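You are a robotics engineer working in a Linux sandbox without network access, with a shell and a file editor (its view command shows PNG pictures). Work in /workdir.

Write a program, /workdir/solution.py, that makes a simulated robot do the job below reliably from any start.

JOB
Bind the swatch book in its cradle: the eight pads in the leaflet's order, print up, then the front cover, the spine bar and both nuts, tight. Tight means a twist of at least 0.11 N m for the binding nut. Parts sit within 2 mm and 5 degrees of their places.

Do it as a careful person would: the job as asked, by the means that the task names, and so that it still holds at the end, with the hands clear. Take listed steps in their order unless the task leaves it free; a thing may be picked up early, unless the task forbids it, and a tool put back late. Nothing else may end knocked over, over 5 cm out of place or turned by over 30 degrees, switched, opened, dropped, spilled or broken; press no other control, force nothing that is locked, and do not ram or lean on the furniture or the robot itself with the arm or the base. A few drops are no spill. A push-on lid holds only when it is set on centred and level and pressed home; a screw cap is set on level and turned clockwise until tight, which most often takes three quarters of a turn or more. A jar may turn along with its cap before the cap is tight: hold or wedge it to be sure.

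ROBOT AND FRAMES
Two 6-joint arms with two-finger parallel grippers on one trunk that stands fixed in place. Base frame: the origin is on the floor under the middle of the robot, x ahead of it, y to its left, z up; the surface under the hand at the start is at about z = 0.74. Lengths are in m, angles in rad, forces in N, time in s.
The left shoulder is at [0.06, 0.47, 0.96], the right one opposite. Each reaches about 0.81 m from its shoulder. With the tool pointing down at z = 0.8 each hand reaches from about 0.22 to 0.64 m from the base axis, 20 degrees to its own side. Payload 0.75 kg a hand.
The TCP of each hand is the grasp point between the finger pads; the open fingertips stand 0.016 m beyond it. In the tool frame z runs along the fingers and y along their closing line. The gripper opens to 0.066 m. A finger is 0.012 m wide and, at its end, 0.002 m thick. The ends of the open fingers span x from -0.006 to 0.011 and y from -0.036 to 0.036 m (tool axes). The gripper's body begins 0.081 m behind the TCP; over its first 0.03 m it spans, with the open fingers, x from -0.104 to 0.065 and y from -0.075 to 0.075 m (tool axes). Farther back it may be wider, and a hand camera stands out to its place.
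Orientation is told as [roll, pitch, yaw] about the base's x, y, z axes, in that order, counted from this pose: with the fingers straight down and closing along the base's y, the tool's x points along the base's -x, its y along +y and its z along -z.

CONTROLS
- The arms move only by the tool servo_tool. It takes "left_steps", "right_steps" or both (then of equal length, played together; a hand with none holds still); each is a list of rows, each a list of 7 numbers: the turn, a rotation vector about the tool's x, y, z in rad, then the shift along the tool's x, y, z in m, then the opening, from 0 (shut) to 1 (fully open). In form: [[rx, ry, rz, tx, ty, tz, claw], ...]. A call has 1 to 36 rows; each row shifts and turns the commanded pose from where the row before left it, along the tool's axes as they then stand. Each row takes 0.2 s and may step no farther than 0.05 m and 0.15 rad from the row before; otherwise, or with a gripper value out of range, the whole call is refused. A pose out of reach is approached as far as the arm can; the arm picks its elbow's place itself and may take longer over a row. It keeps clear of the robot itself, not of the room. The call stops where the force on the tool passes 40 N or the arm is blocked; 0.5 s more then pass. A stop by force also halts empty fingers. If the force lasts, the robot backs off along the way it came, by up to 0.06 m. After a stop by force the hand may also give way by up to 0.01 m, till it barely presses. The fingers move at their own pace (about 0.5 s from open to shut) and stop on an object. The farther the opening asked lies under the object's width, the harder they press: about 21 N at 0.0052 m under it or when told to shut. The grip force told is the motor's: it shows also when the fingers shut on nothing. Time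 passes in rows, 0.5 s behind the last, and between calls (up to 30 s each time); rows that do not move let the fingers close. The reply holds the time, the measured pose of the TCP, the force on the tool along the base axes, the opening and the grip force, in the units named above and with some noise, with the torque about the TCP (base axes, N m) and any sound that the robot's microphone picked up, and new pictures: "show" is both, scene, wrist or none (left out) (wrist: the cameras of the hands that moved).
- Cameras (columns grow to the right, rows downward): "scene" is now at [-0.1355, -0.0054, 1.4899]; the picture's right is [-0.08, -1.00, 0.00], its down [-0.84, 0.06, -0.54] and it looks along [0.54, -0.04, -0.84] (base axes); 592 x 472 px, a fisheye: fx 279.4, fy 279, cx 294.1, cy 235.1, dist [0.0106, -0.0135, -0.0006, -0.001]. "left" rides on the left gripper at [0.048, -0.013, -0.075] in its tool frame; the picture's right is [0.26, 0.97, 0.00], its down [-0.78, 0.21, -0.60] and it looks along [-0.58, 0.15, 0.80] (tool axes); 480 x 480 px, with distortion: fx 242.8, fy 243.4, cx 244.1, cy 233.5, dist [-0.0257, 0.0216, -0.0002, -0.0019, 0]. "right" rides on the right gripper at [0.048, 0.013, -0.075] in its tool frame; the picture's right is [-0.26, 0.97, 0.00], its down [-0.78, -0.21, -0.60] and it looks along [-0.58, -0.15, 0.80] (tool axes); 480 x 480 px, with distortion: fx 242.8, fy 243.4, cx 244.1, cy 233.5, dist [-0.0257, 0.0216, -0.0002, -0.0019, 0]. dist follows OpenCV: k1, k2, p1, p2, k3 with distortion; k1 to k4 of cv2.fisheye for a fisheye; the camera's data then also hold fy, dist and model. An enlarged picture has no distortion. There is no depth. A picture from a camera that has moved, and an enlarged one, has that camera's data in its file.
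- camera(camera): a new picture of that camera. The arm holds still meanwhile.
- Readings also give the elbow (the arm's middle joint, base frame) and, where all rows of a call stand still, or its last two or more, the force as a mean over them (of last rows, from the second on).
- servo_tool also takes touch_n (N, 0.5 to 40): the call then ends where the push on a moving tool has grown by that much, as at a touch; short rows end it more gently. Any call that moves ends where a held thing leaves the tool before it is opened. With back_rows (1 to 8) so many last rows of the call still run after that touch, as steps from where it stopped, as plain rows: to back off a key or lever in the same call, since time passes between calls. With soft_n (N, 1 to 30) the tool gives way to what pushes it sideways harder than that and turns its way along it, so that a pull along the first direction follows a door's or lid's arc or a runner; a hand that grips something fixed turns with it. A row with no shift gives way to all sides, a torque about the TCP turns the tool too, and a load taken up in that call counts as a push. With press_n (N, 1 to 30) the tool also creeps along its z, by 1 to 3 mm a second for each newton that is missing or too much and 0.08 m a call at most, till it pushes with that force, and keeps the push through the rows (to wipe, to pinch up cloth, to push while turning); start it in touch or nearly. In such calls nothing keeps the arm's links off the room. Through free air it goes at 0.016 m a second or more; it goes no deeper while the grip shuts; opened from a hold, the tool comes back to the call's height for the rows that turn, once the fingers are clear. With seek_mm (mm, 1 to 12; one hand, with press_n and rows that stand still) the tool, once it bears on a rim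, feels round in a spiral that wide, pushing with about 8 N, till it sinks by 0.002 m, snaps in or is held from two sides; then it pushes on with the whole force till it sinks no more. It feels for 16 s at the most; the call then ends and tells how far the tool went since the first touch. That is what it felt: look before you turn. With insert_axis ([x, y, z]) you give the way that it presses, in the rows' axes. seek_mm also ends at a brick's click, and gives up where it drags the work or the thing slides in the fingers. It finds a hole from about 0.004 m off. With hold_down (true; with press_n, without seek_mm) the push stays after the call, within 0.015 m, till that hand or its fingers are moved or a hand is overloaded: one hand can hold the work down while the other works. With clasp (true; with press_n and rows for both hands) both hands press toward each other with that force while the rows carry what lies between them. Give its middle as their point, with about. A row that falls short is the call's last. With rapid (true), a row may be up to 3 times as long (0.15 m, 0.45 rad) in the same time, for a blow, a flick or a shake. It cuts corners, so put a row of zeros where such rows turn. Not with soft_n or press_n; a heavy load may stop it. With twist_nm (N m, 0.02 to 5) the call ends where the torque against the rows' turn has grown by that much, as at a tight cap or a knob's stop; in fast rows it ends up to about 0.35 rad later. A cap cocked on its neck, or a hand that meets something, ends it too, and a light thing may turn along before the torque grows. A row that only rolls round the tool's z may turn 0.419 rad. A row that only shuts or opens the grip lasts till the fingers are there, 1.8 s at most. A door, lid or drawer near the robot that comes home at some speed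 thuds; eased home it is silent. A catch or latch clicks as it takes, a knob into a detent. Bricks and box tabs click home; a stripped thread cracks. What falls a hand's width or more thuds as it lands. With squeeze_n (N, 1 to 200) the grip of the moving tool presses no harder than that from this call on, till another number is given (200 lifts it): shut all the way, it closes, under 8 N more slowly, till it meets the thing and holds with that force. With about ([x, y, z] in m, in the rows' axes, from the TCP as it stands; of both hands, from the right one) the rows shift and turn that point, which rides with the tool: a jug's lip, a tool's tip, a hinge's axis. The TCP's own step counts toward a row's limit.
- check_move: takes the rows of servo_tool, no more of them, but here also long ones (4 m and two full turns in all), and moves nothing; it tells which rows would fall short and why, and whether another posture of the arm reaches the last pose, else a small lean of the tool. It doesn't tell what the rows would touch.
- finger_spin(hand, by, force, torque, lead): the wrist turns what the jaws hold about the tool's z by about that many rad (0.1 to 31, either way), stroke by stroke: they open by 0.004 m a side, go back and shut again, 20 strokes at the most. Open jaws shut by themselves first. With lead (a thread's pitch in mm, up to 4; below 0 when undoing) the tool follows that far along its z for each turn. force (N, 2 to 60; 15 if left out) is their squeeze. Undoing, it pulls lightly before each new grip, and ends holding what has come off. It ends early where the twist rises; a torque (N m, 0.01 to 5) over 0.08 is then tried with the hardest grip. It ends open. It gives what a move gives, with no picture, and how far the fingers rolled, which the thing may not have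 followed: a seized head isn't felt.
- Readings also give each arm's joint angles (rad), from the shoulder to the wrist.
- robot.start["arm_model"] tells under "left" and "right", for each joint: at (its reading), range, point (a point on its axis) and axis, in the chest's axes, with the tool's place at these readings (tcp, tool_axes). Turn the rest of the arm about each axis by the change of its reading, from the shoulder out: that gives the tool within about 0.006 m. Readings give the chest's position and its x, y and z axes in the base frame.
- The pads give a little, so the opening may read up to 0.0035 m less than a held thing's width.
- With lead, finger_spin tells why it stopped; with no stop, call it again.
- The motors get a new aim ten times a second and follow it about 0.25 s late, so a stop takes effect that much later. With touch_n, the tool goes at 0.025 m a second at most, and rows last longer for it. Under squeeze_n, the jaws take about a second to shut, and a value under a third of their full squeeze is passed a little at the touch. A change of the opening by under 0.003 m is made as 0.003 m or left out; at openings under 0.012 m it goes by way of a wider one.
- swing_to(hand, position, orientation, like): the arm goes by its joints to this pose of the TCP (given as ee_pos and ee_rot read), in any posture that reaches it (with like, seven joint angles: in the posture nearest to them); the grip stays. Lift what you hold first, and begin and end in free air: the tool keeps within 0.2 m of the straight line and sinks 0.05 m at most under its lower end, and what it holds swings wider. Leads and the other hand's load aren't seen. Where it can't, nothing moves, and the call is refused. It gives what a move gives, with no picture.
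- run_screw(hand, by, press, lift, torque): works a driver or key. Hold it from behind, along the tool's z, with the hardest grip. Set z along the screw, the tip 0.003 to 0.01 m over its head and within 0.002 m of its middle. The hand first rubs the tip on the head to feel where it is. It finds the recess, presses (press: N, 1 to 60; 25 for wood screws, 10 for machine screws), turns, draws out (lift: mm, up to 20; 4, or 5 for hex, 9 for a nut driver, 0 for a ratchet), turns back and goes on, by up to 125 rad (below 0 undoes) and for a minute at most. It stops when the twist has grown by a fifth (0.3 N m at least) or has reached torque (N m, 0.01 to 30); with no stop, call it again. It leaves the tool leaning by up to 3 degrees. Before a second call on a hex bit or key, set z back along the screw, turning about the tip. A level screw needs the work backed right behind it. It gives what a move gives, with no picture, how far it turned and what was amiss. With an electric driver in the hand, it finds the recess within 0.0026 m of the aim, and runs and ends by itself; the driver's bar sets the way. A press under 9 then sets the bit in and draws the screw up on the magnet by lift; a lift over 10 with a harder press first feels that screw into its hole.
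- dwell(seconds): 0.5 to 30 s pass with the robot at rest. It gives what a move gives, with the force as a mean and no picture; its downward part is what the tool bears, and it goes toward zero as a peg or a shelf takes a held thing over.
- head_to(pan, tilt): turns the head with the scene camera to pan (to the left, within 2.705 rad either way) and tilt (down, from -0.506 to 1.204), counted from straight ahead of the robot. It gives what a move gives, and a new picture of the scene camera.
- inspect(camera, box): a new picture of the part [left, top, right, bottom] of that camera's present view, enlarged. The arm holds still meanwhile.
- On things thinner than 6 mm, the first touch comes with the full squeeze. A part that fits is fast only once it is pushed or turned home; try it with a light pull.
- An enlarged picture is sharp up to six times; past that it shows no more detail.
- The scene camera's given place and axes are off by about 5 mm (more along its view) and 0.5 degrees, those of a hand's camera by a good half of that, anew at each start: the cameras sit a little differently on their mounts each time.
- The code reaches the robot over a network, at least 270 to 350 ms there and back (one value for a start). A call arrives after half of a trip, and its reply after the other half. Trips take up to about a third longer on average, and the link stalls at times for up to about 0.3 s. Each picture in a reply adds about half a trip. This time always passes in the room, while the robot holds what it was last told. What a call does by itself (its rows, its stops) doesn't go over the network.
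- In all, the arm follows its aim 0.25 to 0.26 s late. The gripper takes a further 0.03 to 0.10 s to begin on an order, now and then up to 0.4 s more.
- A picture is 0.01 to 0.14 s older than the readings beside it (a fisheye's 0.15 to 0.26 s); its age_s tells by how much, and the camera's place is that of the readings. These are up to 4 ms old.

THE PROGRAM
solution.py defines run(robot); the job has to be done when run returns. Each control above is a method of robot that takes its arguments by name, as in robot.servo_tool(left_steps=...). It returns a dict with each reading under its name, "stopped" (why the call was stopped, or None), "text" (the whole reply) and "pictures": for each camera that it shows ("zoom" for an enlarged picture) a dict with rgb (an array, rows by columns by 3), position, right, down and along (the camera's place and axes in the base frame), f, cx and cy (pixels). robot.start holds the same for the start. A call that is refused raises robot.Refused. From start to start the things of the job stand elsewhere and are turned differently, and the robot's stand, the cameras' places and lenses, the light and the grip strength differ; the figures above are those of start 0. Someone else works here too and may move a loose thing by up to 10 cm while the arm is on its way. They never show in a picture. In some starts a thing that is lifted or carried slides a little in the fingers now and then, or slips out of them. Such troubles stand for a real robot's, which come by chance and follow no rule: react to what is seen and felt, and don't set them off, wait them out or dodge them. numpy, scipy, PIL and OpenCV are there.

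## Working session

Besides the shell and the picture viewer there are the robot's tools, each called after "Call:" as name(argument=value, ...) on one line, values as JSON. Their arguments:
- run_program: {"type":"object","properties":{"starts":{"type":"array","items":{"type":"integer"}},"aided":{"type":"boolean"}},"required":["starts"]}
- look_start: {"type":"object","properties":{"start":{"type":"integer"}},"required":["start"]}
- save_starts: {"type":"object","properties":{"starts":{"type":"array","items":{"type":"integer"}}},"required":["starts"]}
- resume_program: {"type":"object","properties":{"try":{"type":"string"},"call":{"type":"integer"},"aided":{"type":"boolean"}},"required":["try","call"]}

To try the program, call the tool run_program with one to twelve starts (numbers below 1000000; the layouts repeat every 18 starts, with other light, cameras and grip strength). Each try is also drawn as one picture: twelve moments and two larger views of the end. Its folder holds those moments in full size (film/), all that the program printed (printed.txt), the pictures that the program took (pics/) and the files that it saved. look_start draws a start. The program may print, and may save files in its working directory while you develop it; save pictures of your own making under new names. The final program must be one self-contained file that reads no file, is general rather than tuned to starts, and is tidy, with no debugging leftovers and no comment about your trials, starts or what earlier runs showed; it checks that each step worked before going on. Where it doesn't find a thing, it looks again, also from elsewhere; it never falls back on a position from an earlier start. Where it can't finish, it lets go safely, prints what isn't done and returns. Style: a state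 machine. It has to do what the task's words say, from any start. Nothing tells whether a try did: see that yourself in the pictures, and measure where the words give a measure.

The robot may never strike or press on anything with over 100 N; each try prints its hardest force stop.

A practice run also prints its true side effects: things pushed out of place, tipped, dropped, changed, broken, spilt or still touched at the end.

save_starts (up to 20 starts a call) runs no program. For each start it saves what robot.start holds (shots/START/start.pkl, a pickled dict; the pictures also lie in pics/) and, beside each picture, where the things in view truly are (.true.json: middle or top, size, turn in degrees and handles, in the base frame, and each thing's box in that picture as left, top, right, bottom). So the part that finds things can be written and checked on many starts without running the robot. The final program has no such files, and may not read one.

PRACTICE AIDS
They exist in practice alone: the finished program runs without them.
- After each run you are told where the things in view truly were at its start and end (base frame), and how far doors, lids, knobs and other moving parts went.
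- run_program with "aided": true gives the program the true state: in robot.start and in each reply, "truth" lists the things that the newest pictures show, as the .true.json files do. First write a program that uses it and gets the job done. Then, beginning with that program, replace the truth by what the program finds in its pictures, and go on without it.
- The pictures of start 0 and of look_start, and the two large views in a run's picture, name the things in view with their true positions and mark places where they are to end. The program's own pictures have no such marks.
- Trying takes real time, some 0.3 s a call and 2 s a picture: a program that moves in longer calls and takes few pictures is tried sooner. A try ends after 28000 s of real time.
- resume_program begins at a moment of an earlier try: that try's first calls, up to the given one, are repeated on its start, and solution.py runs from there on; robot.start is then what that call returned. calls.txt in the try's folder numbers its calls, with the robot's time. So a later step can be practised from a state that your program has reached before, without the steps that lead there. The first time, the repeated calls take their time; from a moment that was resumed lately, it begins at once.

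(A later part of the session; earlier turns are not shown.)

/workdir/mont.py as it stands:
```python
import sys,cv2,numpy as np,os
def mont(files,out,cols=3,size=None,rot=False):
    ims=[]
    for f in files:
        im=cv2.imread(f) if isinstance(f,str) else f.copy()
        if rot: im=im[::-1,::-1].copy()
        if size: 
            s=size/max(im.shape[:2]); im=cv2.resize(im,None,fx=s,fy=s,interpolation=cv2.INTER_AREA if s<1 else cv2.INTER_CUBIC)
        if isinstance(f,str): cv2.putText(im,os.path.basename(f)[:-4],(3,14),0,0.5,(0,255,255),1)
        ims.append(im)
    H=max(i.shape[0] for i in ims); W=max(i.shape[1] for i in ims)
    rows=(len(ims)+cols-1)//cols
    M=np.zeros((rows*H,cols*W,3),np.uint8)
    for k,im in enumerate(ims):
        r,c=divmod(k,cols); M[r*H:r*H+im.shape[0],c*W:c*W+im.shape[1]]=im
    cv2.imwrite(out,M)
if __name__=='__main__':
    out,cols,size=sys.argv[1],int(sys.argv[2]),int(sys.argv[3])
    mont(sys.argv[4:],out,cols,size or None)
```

```bash
cd /workdir; sed -n 331,570p src/g_job.py; cat devhooks.py m0.py m1.py m2.py
```

```text
        self.release(arm)
        self.rails = [moved @ M if abs((inverse(rail) @ M)[0, 3]) < 0.02 else M for M in self.rails]
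        return moved @ rail

    def draw_rest(self):
        """Draws a rest nearer along its row, as far as it takes to reach the next pad."""
        arm = min(self.arms, key=lambda a: np.linalg.norm(self.origin[:3, 3] - a.chain.shoulder))
        rail = self.free_rail()
        ways = [length * unit((rail - self.origin)[:3, 3] * [1, 1, 0]) for length in np.arange(0.04, 0.13, 0.01)]
        way = next((w for w in ways if best_grasp(arm, PAD, [shift(w) @ self.origin], 0.011, 0.05)[0] < 3.5), ways[-1])
        self.drawn = arm, self.slide_rest(arm, rail, way), -way
        self.todo.insert(1, "rest")
        return self.survey

    def return_rest(self):
        self.slide_rest(*self.drawn)
        self.drawn = None
        self.done()
        return self.survey

    def hand_over(self):
        """Holds the plate out between the arms, and lets the other hand take it by its free end."""
        giver, taker, ground = self.arm, self.placer, Ground(RAIL_Z + PAD.thickness)
        places = [flat(x, y, 0.805, yaw_of(self.parts["back"])) for x in (0.34, 0.38, 0.42) for y in (-0.05, 0.0, 0.05)]
        place = min(places, key=lambda M: strain(giver, M @ inverse(giver.held), ground) + strain(taker, M @ self.placing, ground)
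                    + np.hypot(M[0, 3] - 0.4, M[1, 3]))
        giver.travel(place @ inverse(giver.held))
        self.see_held()
        self.take(taker, self.shape, giver.tool @ giver.held, self.placing)
        self.release(giver)
        self.use(taker)
        self.see_held(16)
        return self.thread

    def thread(self):
        """Brings the plate's holes over the posts, lowers it onto the stack and lets go."""
        arm, shape = self.arm, self.shape
        holes = shift(0, shape.hole_y, -shape.thickness)
        for turn in (0.0, 0.0, 0.006, -0.006):
            floor, goal = self.parts["back"][2, 3], self.seat(shape, POST_HEIGHT + 0.003) @ holes @ flat(0, 0, 0, turn)
            arm.travel(shift(0, 0, 0.011) @ goal @ inverse(arm.held @ holes), 0.87)
            self.see_held(12)
            arm.hover(goal, arm.held @ holes, (0.0006, 0.002, 0.02, 0.006))
            snap("hover", arm.look(), (shape, arm.tool @ arm.held), (Posts(0.05), self.parts["back"]))  #DEV
            entered = floor + POST_HEIGHT - 0.004
            sunk = arm.sink(arm.held @ holes, entered, 0.005) or arm.dip(arm.held @ holes, entered, 0.012) < entered + 0.001
            self.see_held(12)
            if sunk and apply(arm.tool @ arm.held, shape.holes)[:, 2].max() - shape.thickness < floor + POST_HEIGHT - 0.0015:
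                break
            arm.lift(arm.held @ holes, floor + POST_HEIGHT + 0.008)
        else:
            raise Trouble(f"the {self.todo[0]} doesn't go on the posts")
        toes = apply(inverse(arm.held), [Fingers(arm.width).corners(Fingers.TOE, side) for side in (1, -1)])
        low = max(self.stacked, 0.004) + max(0.0, -shape.thickness - toes[:, 2].min()) + 0.001
        arm.sink(arm.held @ holes, floor + low, over=goal[:3, 3])
        note("released", ((arm.tool @ arm.held @ holes)[2, 3] - floor - self.stacked) * 1e3, (low - self.stacked) * 1e3)  #DEV
        self.release(arm, floor + POST_HEIGHT + 0.03 - arm.tool[2, 3])
        return self.check_plate

    def check_plate(self):
        """Sees that the plate has gone down on the stack."""
        stacked = self.stacked + self.shape.thickness
        if not self.visit_book(self.arm, self.shape, stacked, self.placing):
            raise Trouble(f"the {self.todo[0]} doesn't lie on the book")
        self.stacked, self.top = stacked, self.shape
        self.done()
        return self.survey if self.todo[0] in NUTS else self.choose

    # -- nuts

    def post(self, height):
        return apply(self.parts["back"], [NUTS[self.todo[0]], POST_Y, height])

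    def obstacles(self):
        """The ground with the loose nuts and the other post's."""
        return self.ground(self.nuts + [self.parts["back"] @ shift(-NUTS[self.todo[0]], POST_Y, POST_HEIGHT + 0.006)])

    def choose_nut(self):
        """Settles which arm takes a nut to the next post; where none reaches both, the nut goes by way of an emptied rail."""
        if not self.nuts:
            return self.survey
        nut = min(self.nuts, key=lambda M: sum(distance(M, N) < 0.01 for N in self.misses) // 2)
        self.nuts = [M for M in self.nuts if M is not nut]
        ground, plans = self.obstacles(), []
        rail = min(self.rails, key=lambda M: np.hypot(M[0, 3] - 0.35, M[1, 3])) @ shift(0, 0, NUT.thickness)
        depth = 0.01 if nut[2, 3] < RAIL_Z else 0.0075
        for arm in self.arms:
            for lean in np.radians([25, 33, 38, 42, 45]):
                cost, origin = best_azimuth(arm, nut[:3, 3], lean, ground)
                cost += ((lean - 0.58) / 0.2) ** 2
                for placer, point, extra in ((arm, self.post(POST_HEIGHT + 0.009), 0), (None, rail[:3, 3], 12)):
                    if np.isfinite(cost) and (placer or distance(nut, rail) > 0.02):
                        more, goal = best_azimuth(arm, point, lean, ground)
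                        plans.append((cost + more + extra, arm, origin, nut_grasp(lean, depth), placer, goal))
        cost, self.picker, self.origin, self.grasp, self.placer, self.placing = min(plans, key=lambda p: p[0], default=[np.inf] * 6)
        if np.isinf(cost):
            self.misses += [nut, nut]
            raise Trouble("the nut is out of reach")
        note("nut plan", cost, self.picker.hand, bool(self.placer), np.degrees([np.arccos(-self.grasp[2, 2]), yaw_of(self.origin), yaw_of(self.placing)]))  #DEV
        return self.pick

    def relay_nut(self):
        self.put_down(self.placing)
        self.nuts.insert(0, self.placing)
        return self.choose_nut

    def see_post(self):
        return self.see_book(self.arm, self.top, self.stacked, [NUTS[self.todo[0]]])

    def feel_tip(self):
        """Sets the nut on the cover beside its post; gives the height at which it would rest on the post's tip."""
        arm = self.arm

        def over_cover(height):
            spot = [0.7 * NUTS[self.todo[0]], -0.011, self.stacked - BAR.thickness + height]
            return flat(*apply(self.parts["back"], spot), yaw_of(self.placing))

        arm.travel(over_cover(0.025) @ inverse(arm.held @ NUT.underside), 0.87)
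        self.see_held(10)
        self.see_post()
        arm.hover(over_cover(0.01), arm.held @ NUT.underside, (0.002, 0.003, 0.02, 0.05))
        error = arm.dip(arm.held @ NUT.underside, over_cover(-0.009)[2, 3]) - over_cover(0.0)[2, 3]
        note("touch", error * 1e3); snap("touch", arm.look(), (NUT, arm.tool @ arm.held))  #DEV
        arm.rise(0.025)
        if abs(error) > 0.0075:
            raise Trouble("the book isn't as high as it should be")
        return self.post(POST_HEIGHT + error)[2]

    def set_nut(self):
        """Presses the nut over the post's tip, down to the thread, and lets go.

        A picture tells the way to the tip better than its distance, so the tip is taken where that way meets the felt height."""
        arm, tip = self.arm, self.feel_tip()
        for back, along, aside in ((0.03, 0, 0), (0.034, 0, 0), (0.026, 1, 0), (0.03, -1, 0), (0.034, 0, 1), (0.03, 0, -1)):
            goal = flat(*self.post(0.0)[:2], tip, yaw_of(self.placing))
            arm.travel(goal @ shift(-back, 0, 0.014) @ inverse(arm.held @ NUT.underside), 0.85)
            self.see_held(10)
            if not self.see_post():
                continue
            point, eye = arm.held @ NUT.underside, (arm.tool @ arm.mount)[:3, 3]
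            way = self.post(POST_HEIGHT) - eye
            goal[:2, 3] = (eye + way * (tip + arm.GIVE - eye[2]) / way[2])[:2]
            arm.glide(goal @ shift(0, 0, 0.014) @ inverse(point))
            arm.hover(shift(-0.008 * arm.dip_line(point)[0]) @ goal @ shift(0.0012 * along, 0.0012 * aside, 0.001), point, (0.0005, 0.0015, 0.02, 0.05))
            depth = tip - arm.dip(point, tip - 0.007)
            if depth < -0.0015 or 0.001 < depth < 0.0025:
                note("TRIAL at first", depth * 1e3)  #DEV
                depth = tip - arm.dip(point, tip - 0.007, 0.012)
            note("TRIAL", arm.hand, depth * 1e3, gap(goal, arm.tool @ point)[:3] * 1e3, (self.post(POST_HEIGHT)[2] - tip) * 1e3); snap("sunk", arm.look(), (NUT, arm.tool @ arm.held))  #DEV
            if depth > 0.0018:
                self.release(arm, 0.03)
                self.on_post = True
                return self.screw
            arm.lift(point, tip + 0.012)
        raise Trouble("the nut doesn't go on the post")

    def centre(self, winder, end, top):
        """Sees the nut from one end of the stroke and moves that end onto it."""
        M = self.see(self.arm, NUT, flat(*winder.spots[end, :2], top, 0), [0.002, 0.002, 0.0002, 0.01, 0.01, 1e-5], 12, "nut")
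        if M is not None:
            winder.spots[end, :2] = M[:2, 3]
        return M is not None

    def screw(self):
        """Turns the nut down, stroke by stroke, until it twists back hard."""
        if SKIP[0]: self.todo[:] = self.todo[:2 if self.todo[0] == "first nut" else 1]; return self.done()  #DEV
        point, ground = self.post(self.stacked + 0.0025), self.obstacles()
        cost, lean, azimuths, arm = min(((*best_stroke(arm, point, ground), arm) for arm in self.arms), key=lambda p: p[0] + 2 * (p[3] is not self.arm))
        if np.isinf(cost):
            raise Trouble("the post is out of reach")
        note("stroke plan", arm.hand, cost, np.degrees([lean, *azimuths]))  #DEV
        self.use(arm)
        arm.claw = Winder.OPEN
        arm.travel(Winder(arm, point, lean, azimuths).pose(0, 0.025 * EZ), 0.87)
        self.see_book(arm, self.top, self.stacked, [])
        winder = Winder(arm, self.post(self.stacked + 0.0025), lean, azimuths)
        top, seen = self.post(self.stacked + NUT.thickness + max(0.0, 0.0047 - PITCH * self.turns))[2], []
        for lift in (0.018, 0.009, 0.004, 0.001, 0.0, 0.0, 0.0):
            for end in (1, 0):
                winder.practise(end, lift)
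                if lift > 0.005:
                    seen.append(self.centre(winder, end, top))
            if lift > 0.005 and not any(seen):
                self.on_post = False
                raise Trouble("the nut isn't on its post")
        limit = self.turns + 10
        while not winder.tight:
            if self.turns > limit:
                raise Trouble("the nut doesn't get tight")
            for _ in range(4):
                if winder.practise(0, gain=0.4):
                    break
                winder.practise(1)
            winder.stroke(loose=self.turns < 3)
            self.turns += np.ptp(azimuths) / (2 * np.pi)
            truth_note(self, winder)  #DEV
        arm.fingers(Winder.OPEN)
        arm.rise(0.03)
        return self.done()

    # -- ending

    def recover(self):
        """Puts back what a hand still holds, frees both hands and looks again."""
        self.seer = None
        for arm in sorted(self.arms, key=lambda a: a is self.arm):
            if arm.held is not None:
                arm.fingers(arm.claw)
            if arm is self.arm and arm.held is not None and arm.width > 0.008:
                arm.rise(max(0.01, BACK_Z + POST_HEIGHT + 0.035 - arm.tool[2, 3]))
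                places = [self.origin] + [M @ shift(0, 0, self.shape.thickness) for M in self.rails if self.shape is not NUT]
                self.put_down(min(places, key=lambda M: strain(arm, M @ inverse(arm.held), Ground(TABLE_Z)) + 3 * (M is not self.origin)))
            elif not arm.parked:
                self.release(arm, 0.02)
        return self.survey

    def finish(self):
        self.use(None)
        print("The book is bound.")

    def give_up(self):
        for step in (self.recover, lambda: self.use(None)):
            try:
                step()
            except Exception as trouble:
                print("While letting go:", trouble)
        print("Not done:", ", ".join(self.todo))

    def run(self, state=None):
        state = state or self.survey
        while state:
            checkpoint(self, state)  #DEV
            try:
                state = state()
            except Exception as trouble:
                print(f"In {state.__name__}: {trouble}")
                if not isinstance(trouble, Trouble): import traceback; note(traceback.format_exc())  #DEV
                note("TROUBLE", trouble); trouble_picture(self)  #DEV
                self.troubles += 1
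                state = self.recover if self.troubles < self.TRIES else self.give_up


import pickle, os, time as _time
np.set_printoptions(precision=2, suppress=True, linewidth=200)
_log = [None, 0, 0, 0, _time.time()]
def note(*a):
    if _log[0] is None: _log[0] = open('log.txt', 'w')
    print('%4d' % _log[1], *[('%.4g' % x if isinstance(x, (float, np.floating)) else x) for x in a], file=_log[0], flush=True)
def keep(tag, rgb):
    os.makedirs('dev', exist_ok=True); _log[2] += 1
    cv2.imwrite('dev/%04d_%03d_%s.jpg' % (_log[1], _log[2] % 1000, tag), np.clip(rgb, 0, 255).astype(np.uint8)[..., ::-1], [cv2.IMWRITE_JPEG_QUALITY, 93])
def snap(tag, view, *items):
    im = cv2.resize(view.rgb, None, fx=2, fy=2, interpolation=cv2.INTER_CUBIC)
    for shape, W in items:
        M = inverse(view.pose) @ W; P, _, _, k = shape.edges(inverse(M)[:3, 3]); X = apply(M, P)
        for p, kk, z in zip(view.pixels(X), k, X[:, 2]):
            if z > 0.02 and np.abs(p).max() < 2000: cv2.circle(im, tuple(int(v) for v in np.round(((p + .5) * 2 - .5) * 8)), 7, [(0, 255, 0), (0, 128, 255), (255, 0, 0), (255, 0, 255), (0, 255, 255)][kk], -1, cv2.LINE_AA, 3)
    keep(tag, im)
class Spy:
    def __init__(s, robot): s.__dict__['r'] = robot
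    def __getattr__(s, n):
        a = getattr(s.r, n)
        if n in ('start', 'Refused'): return a
        def f(**k):
            _log[1] += 1
            r = a(**k); s.__dict__['last'] = r; _log[3] = r.get('time', _log[3])
            if r.get('stopped'): note('STOPPED', n, r['stopped'])
            if 'truth' in r: s.__dict__['truth'] = r['truth']
            for line in r.get('text', '').splitlines():
                if 'sound' in line.lower() or 'hear' in line.lower(): note('SOUND', line)
            return r
        return f
import io
class _P(pickle.Pickler):
    def persistent_id(s, o):
        if isinstance(o, Spy): return 'robot'
        if isinstance(o, type) and o.__module__ == Arm.__module__: return 'g:' + o.__name__
        for n in ('PAD', 'COVER', 'BAR', 'BACK', 'NUT'):
            if o is globals()[n]: return 'g:' + n
def _plain(o):
    if isinstance(o, Spy): return ('#robot',)
    for n in ('PAD', 'COVER', 'BAR', 'BACK', 'NUT'):
        if o is globals()[n]: return ('#global', n)
    if isinstance(o, tuple): return ('#tuple', [_plain(v) for v in o])
    if isinstance(o, dict): return {k: _plain(v) for k, v in o.items()}
    if isinstance(o, list): return [_plain(v) for v in o]
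    if type(o).__name__ in ('Arm', 'Chain', 'Head', 'View', 'Plan'): return ('#obj', type(o).__name__, id(o), {k: _plain(v) for k, v in vars(o).items() if k not in ('image', 'views') or type(o).__name__ == 'Plan'})
    if callable(o): return ('#state', o.__name__)
    return o
def _back(o, robot, memo, binder):
    if isinstance(o, dict): return {k: _back(v, robot, memo, binder) for k, v in o.items()}
    if isinstance(o, list): return [_back(v, robot, memo, binder) for v in o]
    if isinstance(o, tuple) and o and isinstance(o[0], str):
        if o[0] == '#robot': return robot
        if o[0] == '#tuple': return tuple(_back(o[1], robot, memo, binder))
        if o[0] == '#global': return globals()[o[1]]
        if o[0] == '#state': return getattr(binder, o[1])
        if o[0] == '#obj':
            if o[2] not in memo:
                c = globals()[o[1]]; memo[o[2]] = c.__new__(c); memo[o[2]].__dict__.update(_back(o[3], robot, memo, binder))
            return memo[o[2]]
    return o
def checkpoint(b, state):
    if state.__name__ != 'choose': note('==', state.__name__, b.todo[:1], 't=%.0f' % _log[3], 'real=%.0f' % (_time.time() - _log[4]))
    os.makedirs('dev', exist_ok=True); d = _plain(vars(b))
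    if state.__name__ != 'calibrate': d['head'][3]['plan'] = None
    if state.__name__ == 'choose' and b.todo: return
    if isinstance(d['head'][3].get('whole'), tuple): d['head'][3]['whole'][3]['rgb'] = np.zeros(b.head.whole.rgb.shape, bool)[..., :1]
    import gzip; pickle.dump((d, state.__name__), gzip.open('dev/%04d.ckpt' % _log[1], 'wb'))
def resumed(robot, run, call):
    import gzip; d, state = pickle.load(gzip.open('/workdir/runs/%s/dev/%04d.ckpt' % (run, call))); _log[1] = call
    b = Binder.__new__(Binder); b.__dict__.update(_back(d, robot, {}, b)); return b, getattr(b, state)

def truth_note(b, winder):
    if 'truth' in b.robot.start and len(winder.free_twists) % 8 == 0:
        snap('turn', b.arm.look())
        note('   truth', [(x['name'][:5], x['centre'], x['yaw'], x.get('tilt')) for x in b.robot.truth if ('nut' in x['name'] or 'bar' in x['name'] or 'back' in x['name']) and x['centre'][2] > .78])
def trouble_picture(b):
    if b.head.whole is not None:
        keep('trouble', b.head.zoom([0.48, 0, 0.76], 130).rgb)
SKIP = [False]
def truth_all(b):
    if 'truth' not in b.robot.start: return
    seen = b.robot.__dict__.setdefault('first', {})
    for x in b.robot.__dict__.get('truth', []):
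        key = (x['name'], tuple(np.round(x['centre'], 2)))
        if key not in seen:
            seen[key] = 1; note('   truth', x['name'], x['centre'], x.get('yaw'), x.get('tilt'))
_tp = trouble_picture
def trouble_picture(b):
    _tp(b); truth_all(b)
SHORT = [False]
def shorten(b):
    for n in [t for t in b.todo if t in PAD_COLOURS]:
        b.todo.remove(n); b.rails.append(b.parts.pop(n) @ shift(0, 0, 0.0)); b.rails[-1][3, 3] = 1
        if abs(b.rails[-1][1, 3]) < 0.22 and b.rails[-1][0, 3] < 0.45: b.rails.pop()
def record(arm):
    with open('rec.txt', 'a') as f: print(arm.hand[0] == 'l' and 1 or 0, *arm.q, *arm.aim, *(arm.chain.jacobian(arm.q).T @ np.r_[arm.force, arm.moment]), file=f)
def trial_offset(b):
    r = np.random.default_rng(int(abs(b.robot.start['left_joint angles'][0] * 1e3 + b.parts['back'][0, 3] * 1e6)) + len(b.todo))
    return r.choice([0.0009, 0.0012, 0.0015]) * rot(r.uniform(0, 6.28) * EZ)[:, 0]
def shorten(b):
    for n in [t for t in b.todo if t in PAD_COLOURS + ['bar']]:
        b.todo.remove(n); M = b.parts.pop(n)
        if n != 'bar' and (abs(M[1, 3]) > 0.22 or M[0, 3] > 0.45): b.rails.append(M)
DBG = None
ROLLM = [0.02]

def run(robot):
    Binder(Spy(robot)).run()

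def run(robot):
    b,state=resumed(Spy(robot),*RESUME)
    b.run(state)

def run(robot):
    SKIP[0] = True
    Binder(Spy(robot)).run()
```

```bash
cd /workdir; grep -v "hover\|sink\|  dip\|grasp " runs/044_start76/log.txt | sed -n 1,140p | cut -c1-220
```

```text
   0 == survey ['pads'] t=0 real=0
   7 survey [] {'purple': [0.54, -0.3, 0.763], 'blue': [0.474, 0.135, 0.763], 'green': [0.641, 0.127, 0.763], 'yellow': [0.372, -0.301, 0.763], 'orange': [0.39, 0.139, 0.763], 'red': [0.624, -0.299, 0.763], 'pink': [0.55
   7 == calibrate ['purple'] t=15 real=94
  13 sight left 4.907 [ 2.75  4.14  2.3  -7.84 13.79 36.35]
  15 sight left 1.861 [ 1.78 -0.67 -0.7   0.15 -6.89 -2.37]
  17 sight left 2.985 [ 2.73  0.67  0.43  7.01 -5.68  4.  ]
  19 sight left 3.978 [-0.59 -0.71 -0.29 -0.4   1.78  0.21]
  21 sight left 5.982 [ 1.11 -1.92 -0.03 -5.8  -5.77 -1.11]
  24 sight left 4 [-0.75 -0.08  0.08 -2.76 -4.04 -2.91]
  24 left errors [ 0.13  3.91 -3.43  3.86 26.32 24.84 -1.1   2.24  2.57 -5.31  7.17  0.02 -0.78  0.77  0.02  1.88  3.77  0.64]
  33 sight right 4.834 [ -1.97   3.38   1.57  12.28 -38.68  44.78]
  35 sight right 1.852 [  1.09  -2.37  -0.01 -14.36   5.67   3.17]
  37 sight right 3.661 [-1.9  -0.59  0.14 -1.38  2.45  4.46]
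  39 sight right 3.156 [ -0.26   0.33  -0.68   9.   -12.22  -0.7 ]
  41 sight right 4.416 [-1.43 -0.73 -0.13 -4.27  4.75  1.44]
  43 sight right 4.658 [ 0.35  1.19 -0.64  5.23 -0.18 -4.2 ]
  43 right errors [-1.38 -6.68  6.42  4.95 -5.25 50.85 -4.53  1.    1.19  3.57  7.67 -0.15 -1.22 -0.56 -0.09  0.07  3.31  1.08]
  47 moved [] {}
  47 == choose_plate ['purple'] t=131 real=199
  49 book right [ 1.44  1.07  2.15 -0.69 -3.89  6.3   0.   -0.    0.    0.   -0.   -0.  ] [0.9318181818181818] [0.8833333333333333, 0.8]
  49 == pick ['purple'] t=144 real=206
  51 above right [-0.48 -0.23  0.36 -0.63  8.27  0.02] 1  [215.6  108.45 195.72]
  53 down right [ 0.32  0.33 -0.61  3.06  1.86 -1.26] 1  None
  56 width 0.0513
  58 held right [-0.23  0.2   0.47  1.77 -1.22 -6.36] 0.9821  None
  58 == thread ['purple'] t=160 real=217
  60 held right [-0.01 -0.02  0.06  4.57  1.41  0.36] 0.9821  None
  65 held right [-0.11  0.02  0.    1.22 -4.    0.42] 1  None
  71 released 8.951 8.34
  73 == check_plate ['purple'] t=185 real=236
  75 book right [-0.27  0.4  -1.58 -0.57  2.74  2.48 -0.87 -0.4  -0.77  5.36 -2.69 -6.7 ] [0.9736842105263158] [0.8214285714285714, 0.6]
  75 == choose_plate ['blue'] t=187 real=238
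  75 == pick ['blue'] t=187 real=238
  78 above left [ 0.67 -0.23  1.79 -0.06 -8.52  0.36] 1  [ 79.19 141.01 220.39]
  80 down left [-0.62 -1.09 -1.12  2.77 -0.77 -0.96] 1  None
  83 width 0.0517
  85 held left [ 0.14  0.49  0.15  1.18 -7.44 -6.6 ] 0.9821  None
  85 == hand_over ['blue'] t=209 real=255
  87 held left [ 0.09 -0.04  0.04  7.82  1.69 -1.52] 0.9612  None
  89 above right [ 1.03  0.57 -0.64 -8.78  9.27  7.08] 0.9742  [117.35 203.69 254.68]
  91 down right [-0.19 -0.22 -2.14 -2.11  0.29 -1.6 ] 0.9911  None
  95 width 0.0513
  99 held right [-0.7   0.55 -1.51 -3.02  0.92  0.79] 1  None
  99 == thread ['blue'] t=238 real=283
 101 held right [ 0.05  0.02 -0.05 -1.21  5.21  0.05] 1  None
 106 held right [-0.03  0.01 -0.01  0.29 -1.41  0.55] 1  None
 111 released 4.401 3.726
 113 == check_plate ['blue'] t=264 real=305
 115 book right [-0.02 -0.83 -1.41  1.21 -1.45  3.23  0.04  0.25 -0.22  0.67 -5.31 -5.53] [0.9736842105263158] [0.9, 0.6]
 115 == choose_plate ['green'] t=265 real=306
 118 book left [-1.63 -1.23 -0.75 -0.06 -0.51 -8.12  0.23  0.35  0.36 -0.41  1.22  1.91] [0.9385964912280702] [0.9, 1.0]
 118 == pick ['green'] t=277 real=314
 120 above left [-0.4  -1.32 -1.43 -2.47 -3.62 -1.67] 0.9903  [ 87.37 165.6   91.35]
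 122 down left [ 0.04  0.28  0.05 -0.68 -2.13  0.81] 0.9891  None
 127 width 0.0513
 129 held left [ 0.34 -0.25  1.59 36.3  -1.95  1.48] 0.9821  None
 129 == thread ['green'] t=296 real=327
 131 held left [ 0.    0.28 -2.7  20.66 40.19  5.11] 1  None
 140 held left [ -0.09  -0.06   1.05   4.4  -13.47  -1.24] 1  None
 145 released 6.809 6.799
 147 == check_plate ['green'] t=332 real=363
 149 book left [ 0.24  0.83  0.57 -0.38 -2.91 -8.39  0.55 -0.17  0.13 -0.39 -1.43  4.3 ] [0.9736842105263158] [1.0, 0.9782608695652174]
 149 == choose_plate ['yellow'] t=334 real=365
 152 book right [ 1.59  0.51  1.22  0.07  0.36  7.67  0.42 -0.19 -0.97  6.89 -0.8  -0.46] [0.9736842105263158] [0.9782608695652174, 0.9]
 152 == pick ['yellow'] t=346 real=373
 154 above right [-0.06 -0.42  0.62 -7.72  3.75  2.2 ] 1  [254.7  254.71  97.49]
 156 down right [ 0.15  0.08  0.05  2.1   6.31 -1.6 ] 0.9643  None
 160 width 0.0513
 162 held right [ -0.64  -0.7   -0.34  16.2   -1.65 -15.55] 0.9286  None
 162 == thread ['yellow'] t=364 real=388
 164 held right [ 0.06  0.03  0.2  -0.3   2.24  0.75] 0.5584 * None
 164 TROUBLE the yellow has left its place in the fingers
 165 == recover ['yellow'] t=369 real=394
 179 == survey ['yellow'] t=400 real=420
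 183 survey [] {'yellow': [0.373, -0.3, 0.763], 'orange': [0.39, 0.139, 0.763], 'red': [0.624, -0.299, 0.763], 'pink': [0.557, 0.131, 0.763], 'white': [0.456, -0.3, 0.763], 'cover': [0.354, -0.112, 0.763], 'bar': [0.439,
 183 == choose_plate ['yellow'] t=404 real=430
 185 book right [-0.15  0.21  0.6   0.04 -0.1   0.82  0.39 -0.21 -1.01  6.88 -2.5  -0.65] [0.9736842105263158] [0.9565217391304348, 0.8]
 185 == pick ['yellow'] t=416 real=437
 187 above right [-0.18 -0.78  0.8  -7.34  1.52 -0.49] 0.9554  [254.81 254.74 107.12]
 191 down right [ 0.17  0.55 -0.04 -0.28  4.15 -2.83] 0.9531  None
 195 width 0.0513
 197 held right [-0.48  0.45  0.13  9.66  7.28 15.33] 0.9286  None
 197 == thread ['yellow'] t=442 real=456
 199 held right [ 0.1   0.1  -0.05 -2.25  0.85 -0.51] 0.7228 * None
 205 held right [ 0.01  0.03  0.04  1.88  0.5  -0.78] 0.6087 * None
 205 TROUBLE the yellow has left its place in the fingers
 206 == recover ['yellow'] t=458 real=472
 219 == survey ['yellow'] t=486 real=501
 223 survey [] {'yellow': [0.374, -0.298, 0.763], 'orange': [0.39, 0.139, 0.763], 'red': [0.624, -0.298, 0.763], 'pink': [0.557, 0.131, 0.763], 'white': [0.457, -0.3, 0.764], 'cover': [0.354, -0.112, 0.763], 'bar': [0.43
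 223 == choose_plate ['yellow'] t=489 real=512
 225 book right [-0.11 -0.26  0.05  0.15 -0.2   7.38  0.23 -0.35 -0.82  5.54 -2.26 -4.87] [0.9824561403508771] [0.9347826086956522, 0.7]
 225 == pick ['yellow'] t=501 real=519
 227 above right [-0.22 -1.1   1.03 -6.32  5.84  0.2 ] 1  [254.77 254.62  93.8 ]
 229 down right [ 0.14  0.64 -0.1   1.15  5.26 -1.54] 1  None
 232 width 0.0513
 234 held right [ -0.32  -0.89  -0.42  13.41  -2.79 -18.84] 0.9286  None
 234 == thread ['yellow'] t=518 real=531
 236 held right [ -0.01  -0.1   -2.39  18.38 -60.38   3.  ] 0.6366 * None
 236 TROUBLE the yellow has left its place in the fingers
 237 == recover ['yellow'] t=524 real=537
 249 == survey ['yellow'] t=546 real=557
 253 survey [] {'yellow': [0.374, -0.297, 0.763], 'orange': [0.39, 0.139, 0.763], 'red': [0.625, -0.298, 0.763], 'pink': [0.557, 0.131, 0.763], 'white': [0.457, -0.299, 0.763], 'cover': [0.354, -0.112, 0.763], 'bar': [0.
 253 == choose_plate ['yellow'] t=550 real=568
 255 book right [ 0.56 -0.15  0.14 -0.21  0.51 -2.46  0.05 -0.27 -0.99  5.09 -2.68 -3.23] [0.9649122807017544] [0.8913043478260869, 0.9]
 255 == pick ['yellow'] t=562 real=577
 257 above right [ 0.03 -0.42  0.82 -6.11  2.91  0.35] 0.9643  [254.77 254.73 101.77]
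 259 down right [-0.42  0.23 -0.13 -0.65  4.04 -1.95] 1  None
 262 width 0.0513
 264 held right [ 0.36  0.75 -0.1   8.52  6.94  9.43] 0.9286  None
 264 == thread ['yellow'] t=579 real=591
 266 held right [ 0.12  0.07 -0.25 -2.18 -2.84  0.11] 0.5435 * None
 266 TROUBLE the yellow has left its place in the fingers
 267 == recover ['yellow'] t=584 real=598
 280 == survey ['yellow'] t=611 real=621
 284 survey [] {'yellow': [0.375, -0.297, 0.763], 'orange': [0.39, 0.139, 0.763], 'red': [0.625, -0.298, 0.763], 'pink': [0.557, 0.131, 0.763], 'white': [0.457, -0.299, 0.763], 'cover': [0.354, -0.112, 0.763], 'bar': [0.
 284 == choose_plate ['yellow'] t=615 real=633
 286 book right [ 0.19 -0.02 -0.69 -0.02  0.01  0.59  0.06 -0.36 -0.96  6.13 -3.78 -3.83] [0.9649122807017544] [0.9565217391304348, 0.7]
 286 == pick ['yellow'] t=626 real=639
 288 above right [-0.05 -0.59  0.66 -4.96  5.66  0.88] 1  [254.83 253.1   89.73]
 291 down right [ 0.1   0.2  -0.04  0.98  4.47 -2.22] 1  None
 295 width 0.0513
 297 held right [-0.48 -0.73  0.31 13.27  3.82 -5.16] 0.9464  None
 297 == thread ['yellow'] t=648 real=654
 299 held right [ 0.03  0.1  -0.08 -3.93 -2.56  0.09] 0.7094 * None
 306 held right [ 0.03  0.06  0.33 -5.23  7.52 -0.12] 0.5728 * None
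 306 TROUBLE the yellow has left its place in the fingers
 307 == recover ['yellow'] t=668 real=676
 321 == survey ['yellow'] t=694 real=703
 325 survey [] {'yellow': [0.375, -0.295, 0.763], 'orange': [0.39, 0.139, 0.763], 'red': [0.625, -0.298, 0.763], 'pink': [0.557, 0.131, 0.763], 'white': [0.458, -0.299, 0.763], 'cover': [0.354, -0.112, 0.763], 'bar': [0.
 325 == choose_plate ['yellow'] t=698 real=717
 327 book right [-0.4   0.36  0.16  0.36 -0.22 -1.33  0.29 -0.23 -0.94  4.71 -2.9  -2.53] [0.9824561403508771] [0.8260869565217391, 0.9]
 327 == pick ['yellow'] t=710 real=723
 329 above right [-0.11 -0.57  0.86 -7.51  2.58 -0.01] 0.9732  [254.79 254.72 102.72]
 331 down right [-0.04  0.29 -0.23  0.99  7.85 -1.24] 1  None
 334 width 0.0513
 336 held right [-0.34  0.22 -0.08  9.25  2.29  3.28] 0.9464  None
 336 == thread ['yellow'] t=727 real=734
 338 held right [ 0.04  0.07  0.12 -0.26  0.86 -0.04] 0.6834 * None
 345 held right [ 0.07  0.01  0.98 -1.7  23.6   0.33] 0.5423 * None
 345 TROUBLE the yellow has left its place in the fingers
```

```bash
cd /workdir; ls runs/044_start76/dev | grep -E "^(0162|0164|0205|0236)"; python3 mont.py tmp/a.jpg 2 800 runs/044_start76/dev/0162*held* runs/044_start76/dev/0164*held* runs/044_start76/dev/0205*held* runs/044_start76/dev/0236*held*
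```

```text
0162.ckpt
0162_033_held.jpg
0164_034_held.jpg
0205_043_held.jpg
0236_050_held.jpg
```

View /workdir/tmp/a.jpg

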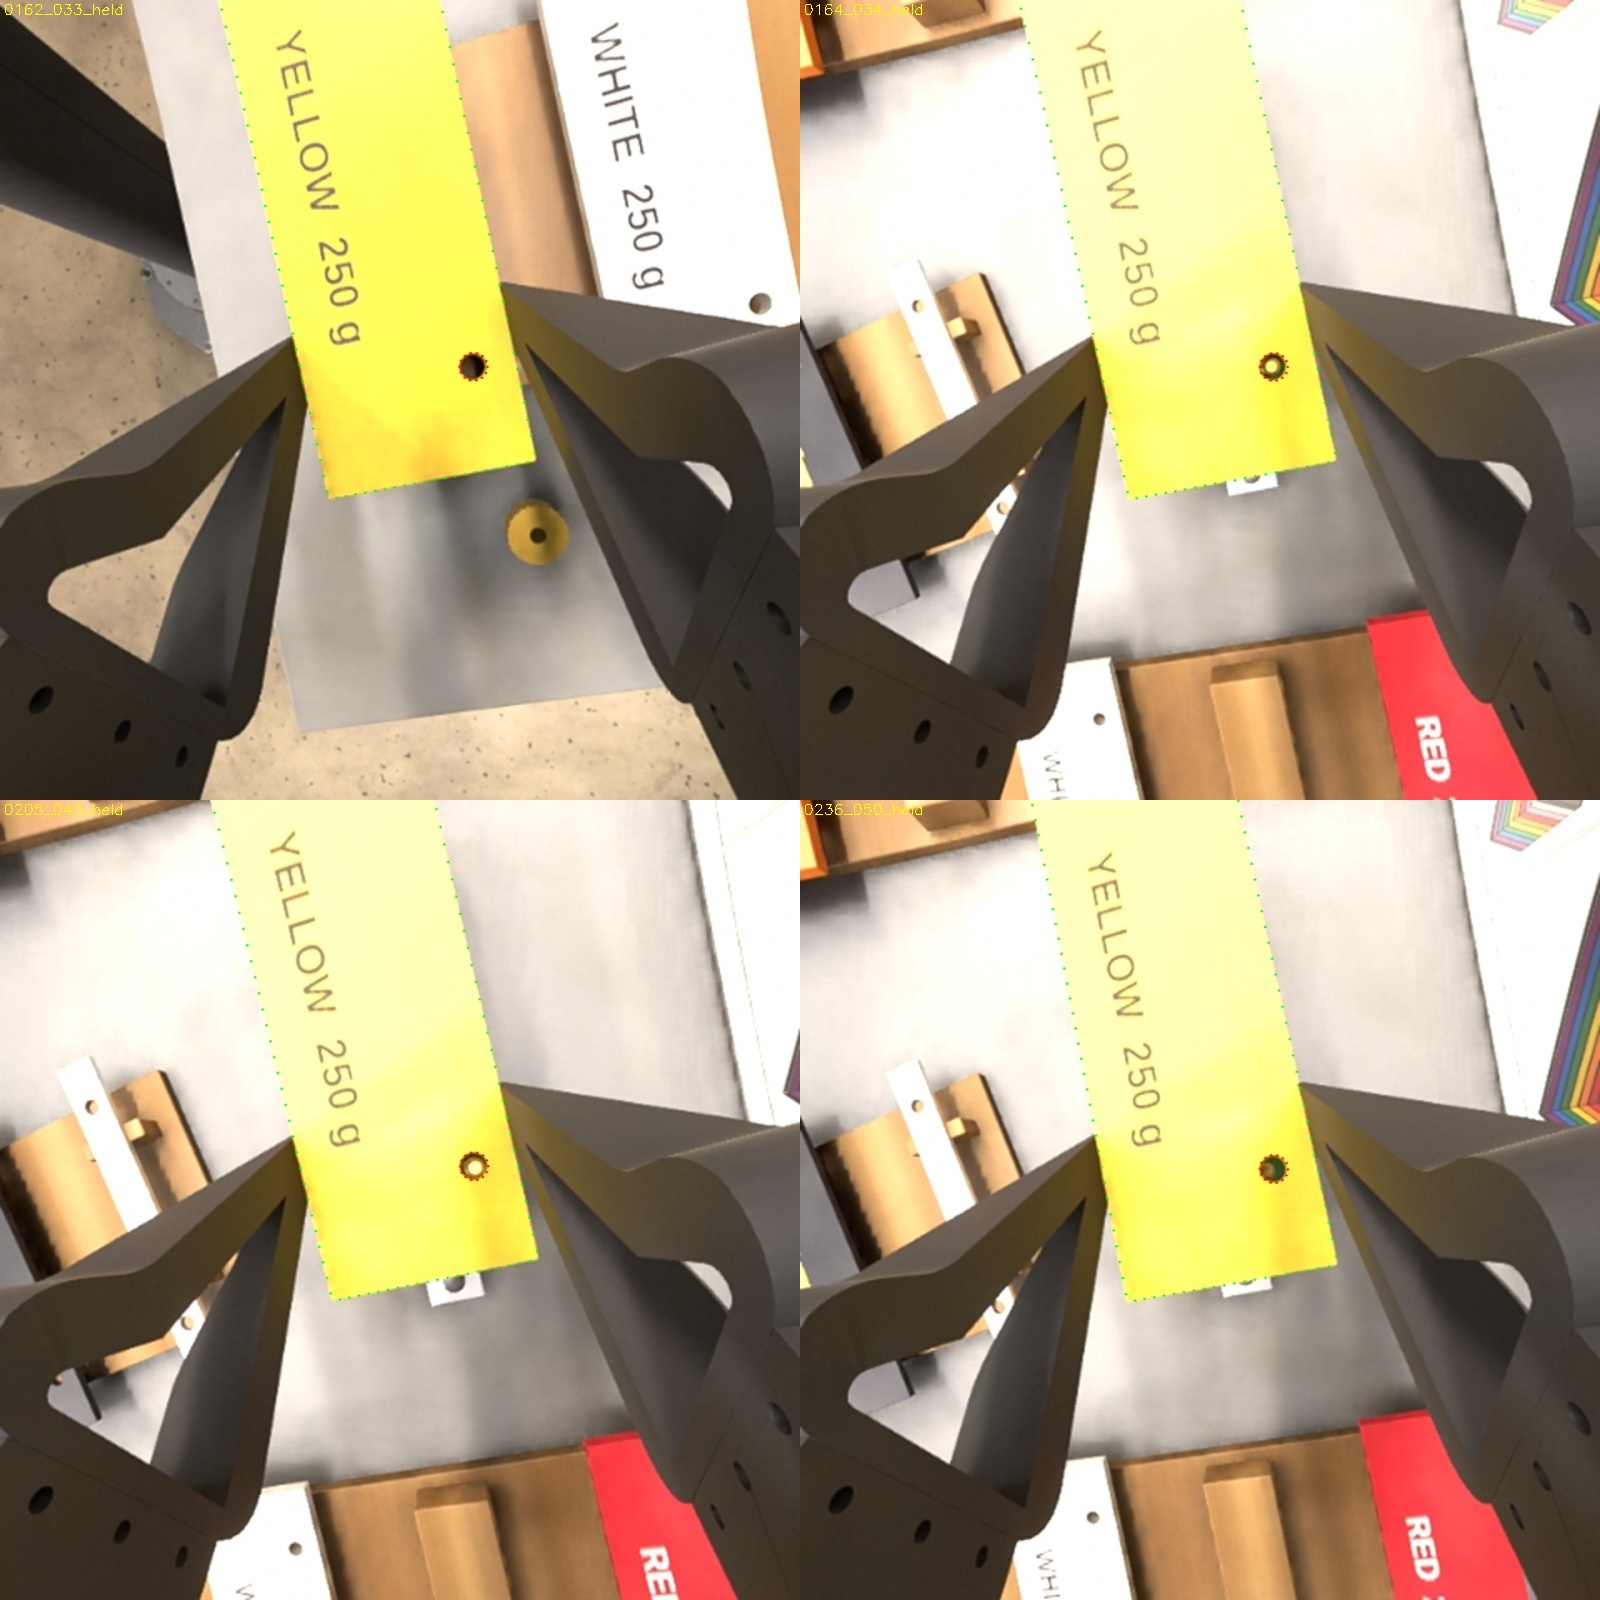

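```bash
cd /workdir; awk '$1>=405' runs/044_start79/log.txt | grep -v "grasp " | cut -c1-200 | sed -n 1,150p
```

```text
 405   sink [440.17 -97.05 756.  ] 0
 406 width 0.0156
 408 held right [-0.37 -1.68  0.8  -0.67  8.28 -9.05] 0.8929  None
 408 == thread ['bar'] t=900 real=810
 410 held right [ 0.04 -0.05  0.46  2.07 -9.97  0.38] 0.8929  None
 411   hover [-0.29 -2.47 -2.65  2.   -1.37 -7.7 ]
 412   hover [ 0.   -0.24  1.32  1.71 -0.88  0.63]
 414   sink [579.15 -66.17 819.69] 1.147
 415   sink [578.58 -66.54 815.06] 0
 416 held right [-0.08  0.04  0.52 -1.98 -3.23 -0.3 ] 0.8929  None
 416 released 5.748 6.284
 418 == check_plate ['bar'] t=920 real=836
 420 book right [ 0.38 -0.46 -0.71  0.92 -0.02  3.17  0.36 -0.53 -0.55  0.77 -3.56  0.76] [1.0, 0.956140350877193] [0.7142857142857143, 0.9]
 420 == survey ['first nut'] t=922 real=838
 424 survey [] {'back': [0.563, -0.066, 0.766]} [array([ 362.82, -370.22,  751.77]), array([ 600.29, -442.76,  751.82])]
 424 == choose_nut ['first nut'] t=927 real=847
 424 nut plan 1.086 right True [42. 70. 50.]
 424 == pick ['first nut'] t=927 real=847
 426 above right [ 0.99  0.4   0.03  0.03 -0.09 -0.  ] 1  [253.18 250.47 208.04]
 427   hover [-0.18 -0.75  0.63 -3.62  8.84  4.06]
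 428 down right [-0.47 -0.02  0.01  0.01 -0.05 -0.  ] 1  None
 429   sink [ 363.06 -368.28  744.63] 0
 430   sink [ 362.93 -368.38  742.96] 0.3083
 431   sink [ 363.08 -368.4   742.44] 0.9847
 432 width 0.0189
 434 held right [ 0.94  0.46 -0.02  0.5  -1.17 -0.  ] 1  None
 434 == set_nut ['first nut'] t=951 real=861
 436 held right [-0.07 -0.02  0.04 -0.04 -0.27 -0.  ] 1  None
 437 book right [ 0.14 -0.83 -1.67  0.23 -0.65 -2.04  0.23 -0.28 -0.53  1.84 -2.22  1.7 ] [1.0, 1.0] [0.5714285714285714]
 438   hover [ -0.09   0.2    2.67  16.08 -10.4   -4.05]
 439   dip [550.7  -31.78 811.36] 0.5871 [-6.  -4.3  1.7]
 440   dip [550.91 -31.77 810.02] 3.247 [-0.3 -0.2  2.5]
 441   dip [551.15 -32.39 806.79] 4.009 [0.1 0.6 3.7]
 442   dip [551.27 -32.37 806.51] 7.722 [-6.8 -5.2  5.8]
 443 touch -0.9423
 447 held right [-0.01  0.05 -0.02  0.24 -0.64  0.  ] 1  None
 448 book right [ 0.15 -0.18  0.33  0.4   0.32  2.19  0.1  -0.2  -0.1   0.61 -0.4   2.23] [1.0, 1.0] [0.42857142857142855]
 450   hover [ 0.17 -4.62 -6.43  0.65 15.18 -5.9 ]
 451   hover [-1.15 -0.07 -0.09 -4.56  2.87  0.54]
 452   hover [ 0.48 -0.79 -0.09 -3.69  1.02 -0.02]
 453   hover [ 0.07 -0.03  1.01 -5.    2.82 -0.71]
 454   dip [578.14 -17.84 818.34] 0 [-6.7 -5.8  1.2]
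 455   dip [578.47 -17.59 817.83] 3.486 [-2.2 -2.1  4. ]
 456   dip [578.53 -17.5  817.86] 7.522 [-3.2 -1.7  5.2]
 457 TRIAL right -0.3535 [-0.41 -0.66  0.35] 1.271
 470 held right [ 0.01 -0.   -0.01  0.28 -0.22 -0.  ] 1  None
 471 book right [-0.17 -0.04 -0.46  0.7   0.51 -1.69  0.1  -0.17 -0.18  1.94 -0.27  0.79] [1.0, 1.0] [0.5]
 473   hover [-0.41 -5.19 -5.51 -0.48 10.78 -2.7 ]
 474   hover [ 0.88  0.69  2.24  1.42  6.12 -2.38]
 475   hover [-0.04 -0.39 -1.45 -1.51 11.62 -3.65]
 476   dip [578.35 -16.02 823.78] 0 [0.9 1.2 2. ]
 477   dip [577.95 -16.69 819.37] 0 [1.2 1.2 3. ]
 478   dip [577.69 -17.1  817.88] 2.512 [-6.9 -5.6  3.8]
 479   dip [578.11 -16.13 817.29] 5.915 [-5.4 -3.6  5.6]
 480   dip [578.3  -15.89 817.09] 7.8 [-5.  -2.5  6.6]
 481 TRIAL right 0.4213 [-0.01  0.03 -3.38] 0.8058
 497 TROUBLE the right arm met something
 498 == recover ['first nut'] t=1049 real=1031
 501 STOPPED servo_tool stopped in row 6 (right hand): the force on the tool passed its limit at 40 N (the readings are from after the stop); the commanded pose is now the measured one
 501 TROUBLE the right arm met something
 502 == recover ['first nut'] t=1054 real=1052
 506   hover [-0.6   0.22  0.05 -3.11  2.97 -2.05]
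 507   sink [ 363.56 -370.15  753.31] 0
 508   sink [ 364.15 -370.08  752.81] 1.277
 509   sink [ 365.12 -369.63  752.62] 2.516
 510   sink [ 365.67 -369.41  752.36] 3.547
 511   sink [ 366.04 -369.3   752.68] 5.068
 514 == survey ['first nut'] t=1079 real=1115
 518 survey [] {'back': [0.562, -0.067, 0.764]} [array([ 600.3 , -442.76,  751.81])]
 518 == choose_nut ['first nut'] t=1083 real=1125
 518 nut plan 1.045 right True [42. 70. 50.]
 518 == pick ['first nut'] t=1083 real=1126
 520 above right [ 1.8  -0.52 -0.02 -0.03  0.06  0.  ] 1  [245.98 239.3  155.85]
 521   hover [-1.23 -2.39 -0.45 -3.15  0.07 -9.55]
 522   hover [-0.   -0.92  0.13 -3.11 -1.39 -8.55]
 523 down right [ 0.34 -0.68  0.    0.02  0.02  0.  ] 1  None
 524   sink [ 600.33 -440.16  744.42] 0
 525   sink [ 599.97 -440.05  742.56] 0
 526   sink [ 601.3  -440.1   742.05] 0.6834
 527 width 0.0187
 529 held right [ 0.1   0.54 -0.04  0.04  0.12  0.  ] 1  None
 529 == set_nut ['first nut'] t=1111 real=1143
 531 held right [ 0.02 -0.03 -0.02 -0.2   0.3  -0.  ] 0.85 * None
 532 book right [ 1.1  -2.11 -0.71 -0.5  -0.23  8.17 -0.04 -0.26 -0.18 -1.07 -1.24  3.72] [0.7142857142857143, 0.05405405405405406] [0.3076923076923077]
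 533   hover [ 1.09 -2.04  2.57  3.69 -1.6  -8.49]
 534   hover [-0.32  0.09 -0.26  1.92 -1.48 -6.57]
 535   dip [550.88 -32.43 812.88] 0 [-3.5 -2.1  1. ]
 536   dip [549.72 -32.47 811.1 ] 2.219 [ 1.1 -0.2  2.6]
 537   dip [550.8  -35.05 806.8 ] 1.919 [0.  0.4 2.4]
 538   dip [549.18 -35.65 801.51] 0.6289 [-2.6 -1.5  2.6]
 539   dip [548.29 -35.66 798.1 ] 0.4169 [-2.4 -1.8  1.6]
 539 touch -9.212
 541 TROUBLE the book isn't as high as it should be
 542 == recover ['first nut'] t=1134 real=1165
 546   hover [ -1.2   -2.04  -1.6  -12.25  -7.31  -8.57]
 547   hover [ -0.36   0.59  -0.09 -12.24  -6.43  -6.41]
 548   sink [ 600.08 -443.13  754.18] 0.2768
 549   sink [ 599.85 -443.12  751.86] 0.3163
 550   sink [ 601.89 -443.51  751.92] 1.568
 551   sink [ 602.15 -443.52  751.78] 2.636
 552   sink [ 602.65 -443.24  751.83] 3.887
 553   sink [ 602.88 -443.11  751.72] 4.976
 554   sink [ 603.58 -443.2   751.46] 5.915
 557 == survey ['first nut'] t=1166 real=1189
 561 survey [] {'back': [0.562, -0.067, 0.764]} [array([ 601.88, -444.56,  751.78])]
 561 == choose_nut ['first nut'] t=1170 real=1198
 561 nut plan 1.048 right True [42. 70. 50.]
 561 == pick ['first nut'] t=1170 real=1199
 563 above right [ 1.86 -0.53 -0.    0.03  0.03  0.  ] 1  [254.54 254.52 176.64]
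 564   hover [ 1.04 -1.84  1.39 -1.61  6.48 -0.8 ]
 565   hover [ 0.92 -0.55  0.19 -1.39  6.03 -3.94]
 566 down right [-0.01 -0.43 -0.03 -0.01  0.1   0.  ] 1  None
 567   sink [ 602.57 -442.6   744.72] 0
 568   sink [ 602.63 -442.6   743.29] 0.649
 569   sink [ 602.54 -442.68  742.68] 1.244
 570   sink [ 602.71 -442.48  742.08] 1.843
 571 width 0.0187
 573 held right [ 0.69  0.74 -0.01  0.14 -0.21  0.  ] 1  None
 573 == set_nut ['first nut'] t=1201 real=1216
 575 held right [ 0.01 -0.06 -0.01 -0.16  0.03 -0.  ] 0.825 * None
 576 book right [ 1.05 -2.77 -1.02 -0.91 -0.1   4.45  0.01 -0.37 -0.33 -1.2  -1.94  4.79] [0.7857142857142857, 0.05128205128205128] [0.5]
 577   hover [ 1.96 -0.02  1.21  4.39 -6.28 -1.44]
 578   dip [547.21 -32.15 812.9 ] 1.816 [0.5 0.7 2.5]
 579   dip [547.45 -34.27 807.95] 0.8589 [1.1 0.1 0.6]
 580   dip [544.76 -36.97 800.33] 0 [-7.  -5.5  1.9]
 581   dip [544.89 -36.64 800.02] 2.721 [-1.7 -0.9  3.3]
 582   dip [544.6 -36.8 796.2] 1.625 [-2.4 -1.6  3.5]
 582 touch -10.1
 584 TROUBLE the book isn't as high as it should be
 585 == recover ['first nut'] t=1220 real=1234
 589   hover [ -0.66  -1.11  -0.69 -12.15 -11.93  -8.99]
 590   sink [ 602.13 -443.34  755.19] 0.7245
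 591   sink [ 602.77 -443.8   751.66] 0.2817
 592   sink [ 603.14 -443.8   751.42] 1.239
 594 == survey ['first nut'] t=1242 real=1250
 598 survey [] {'back': [0.559, -0.068, 0.763]} [array([ 601.7 , -445.08,  751.8 ])]
 598 == choose_nut ['first nut'] t=1247 real=1260
 598 nut plan 0.9668 right True [42. 70. 50.]
 598 == pick ['first nut'] t=1247 real=1260
 600 above right [ 1.77 -0.76  0.01 -0.01  0.04 -0.  ] 1  [254.5  254.33 164.48]
 601   hover [  1.34  -1.41   0.34 -11.2  -11.65  -6.42]
 602   hover [  0.08  -0.6   -0.55 -11.35 -11.83  -6.42]
 603 down right [ 0.12 -0.   -0.03 -0.02  0.12  0.  ] 1  None
 604   sink [ 602.72 -443.03  745.03] 0
 605   sink [ 602.65 -443.02  742.35] 0
 606 width 0.0185
 608 held right [ 0.15  0.01 -0.02  0.02  0.05  0.  ] 1  None
 608 == set_nut ['first nut'] t=1275 real=1276
 610 held right [-0.05  0.02 -0.03 -0.09  0.77  0.  ] 0.85  None
 611 book right [ 3.49 -1.16 -2.53 -0.69 -0.4   4.8  -0.08  0.12  0.17  0.35  0.86 -1.1 ] [0.3888888888888889, 0.5] [0.7142857142857143]
```

```bash
cd /workdir; ls runs/044_start79/; ls runs/044_start79/dev | awk -F_ '$1>=455 && $1<=520'; sed -n '476,503p' runs/044_start79/calls.txt | cut -c1-200; tail -12 runs/044_start79/printed.txt
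```

```text
calls.txt
dev
film
film.png
log.txt
pics
printed.txt
rec.txt
solution.py
0458_107_sunk.jpg
0470_108_held.jpg
0471_109_book.jpg
0482_110_sunk.jpg
0498_111_trouble.jpg
0502_112_trouble.jpg
0518_113_plan.jpg
0520_114_above.jpg
476 1025.8 s servo_tool
477 1026.9 s servo_tool
478 1028.1 s servo_tool
479 1029.2 s servo_tool
480 1030.3 s servo_tool
481 1031.6 s servo_tool
482 1031.9 s camera
483 1033.2 s servo_tool
484 1034.3 s servo_tool
485 1035.3 s servo_tool
486 1036.4 s servo_tool
487 1037.5 s servo_tool
488 1038.7 s servo_tool
489 1039.8 s servo_tool
490 1040.9 s servo_tool
491 1042.0 s servo_tool
492 1043.1 s servo_tool
493 1044.1 s servo_tool
494 1045.2 s servo_tool
495 1046.3 s servo_tool
496 1047.4 s servo_tool
497 1048.6 s swing_to
498 1048.9 s inspect
499 1050.6 s servo_tool
500 1052.2 s servo_tool
501 1054.2 s servo_tool
502 1054.6 s inspect
503 1056.2 s servo_tool
In thread: the left arm met something
In pick: the right arm met something
In set_nut: the right arm met something
In recover: the right arm met something
In set_nut: the book isn't as high as it should be
In set_nut: the book isn't as high as it should be
In set_nut: the book isn't as high as it should be
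In set_nut: the book isn't as high as it should be
Not done: first nut, second nut, first nut again
```

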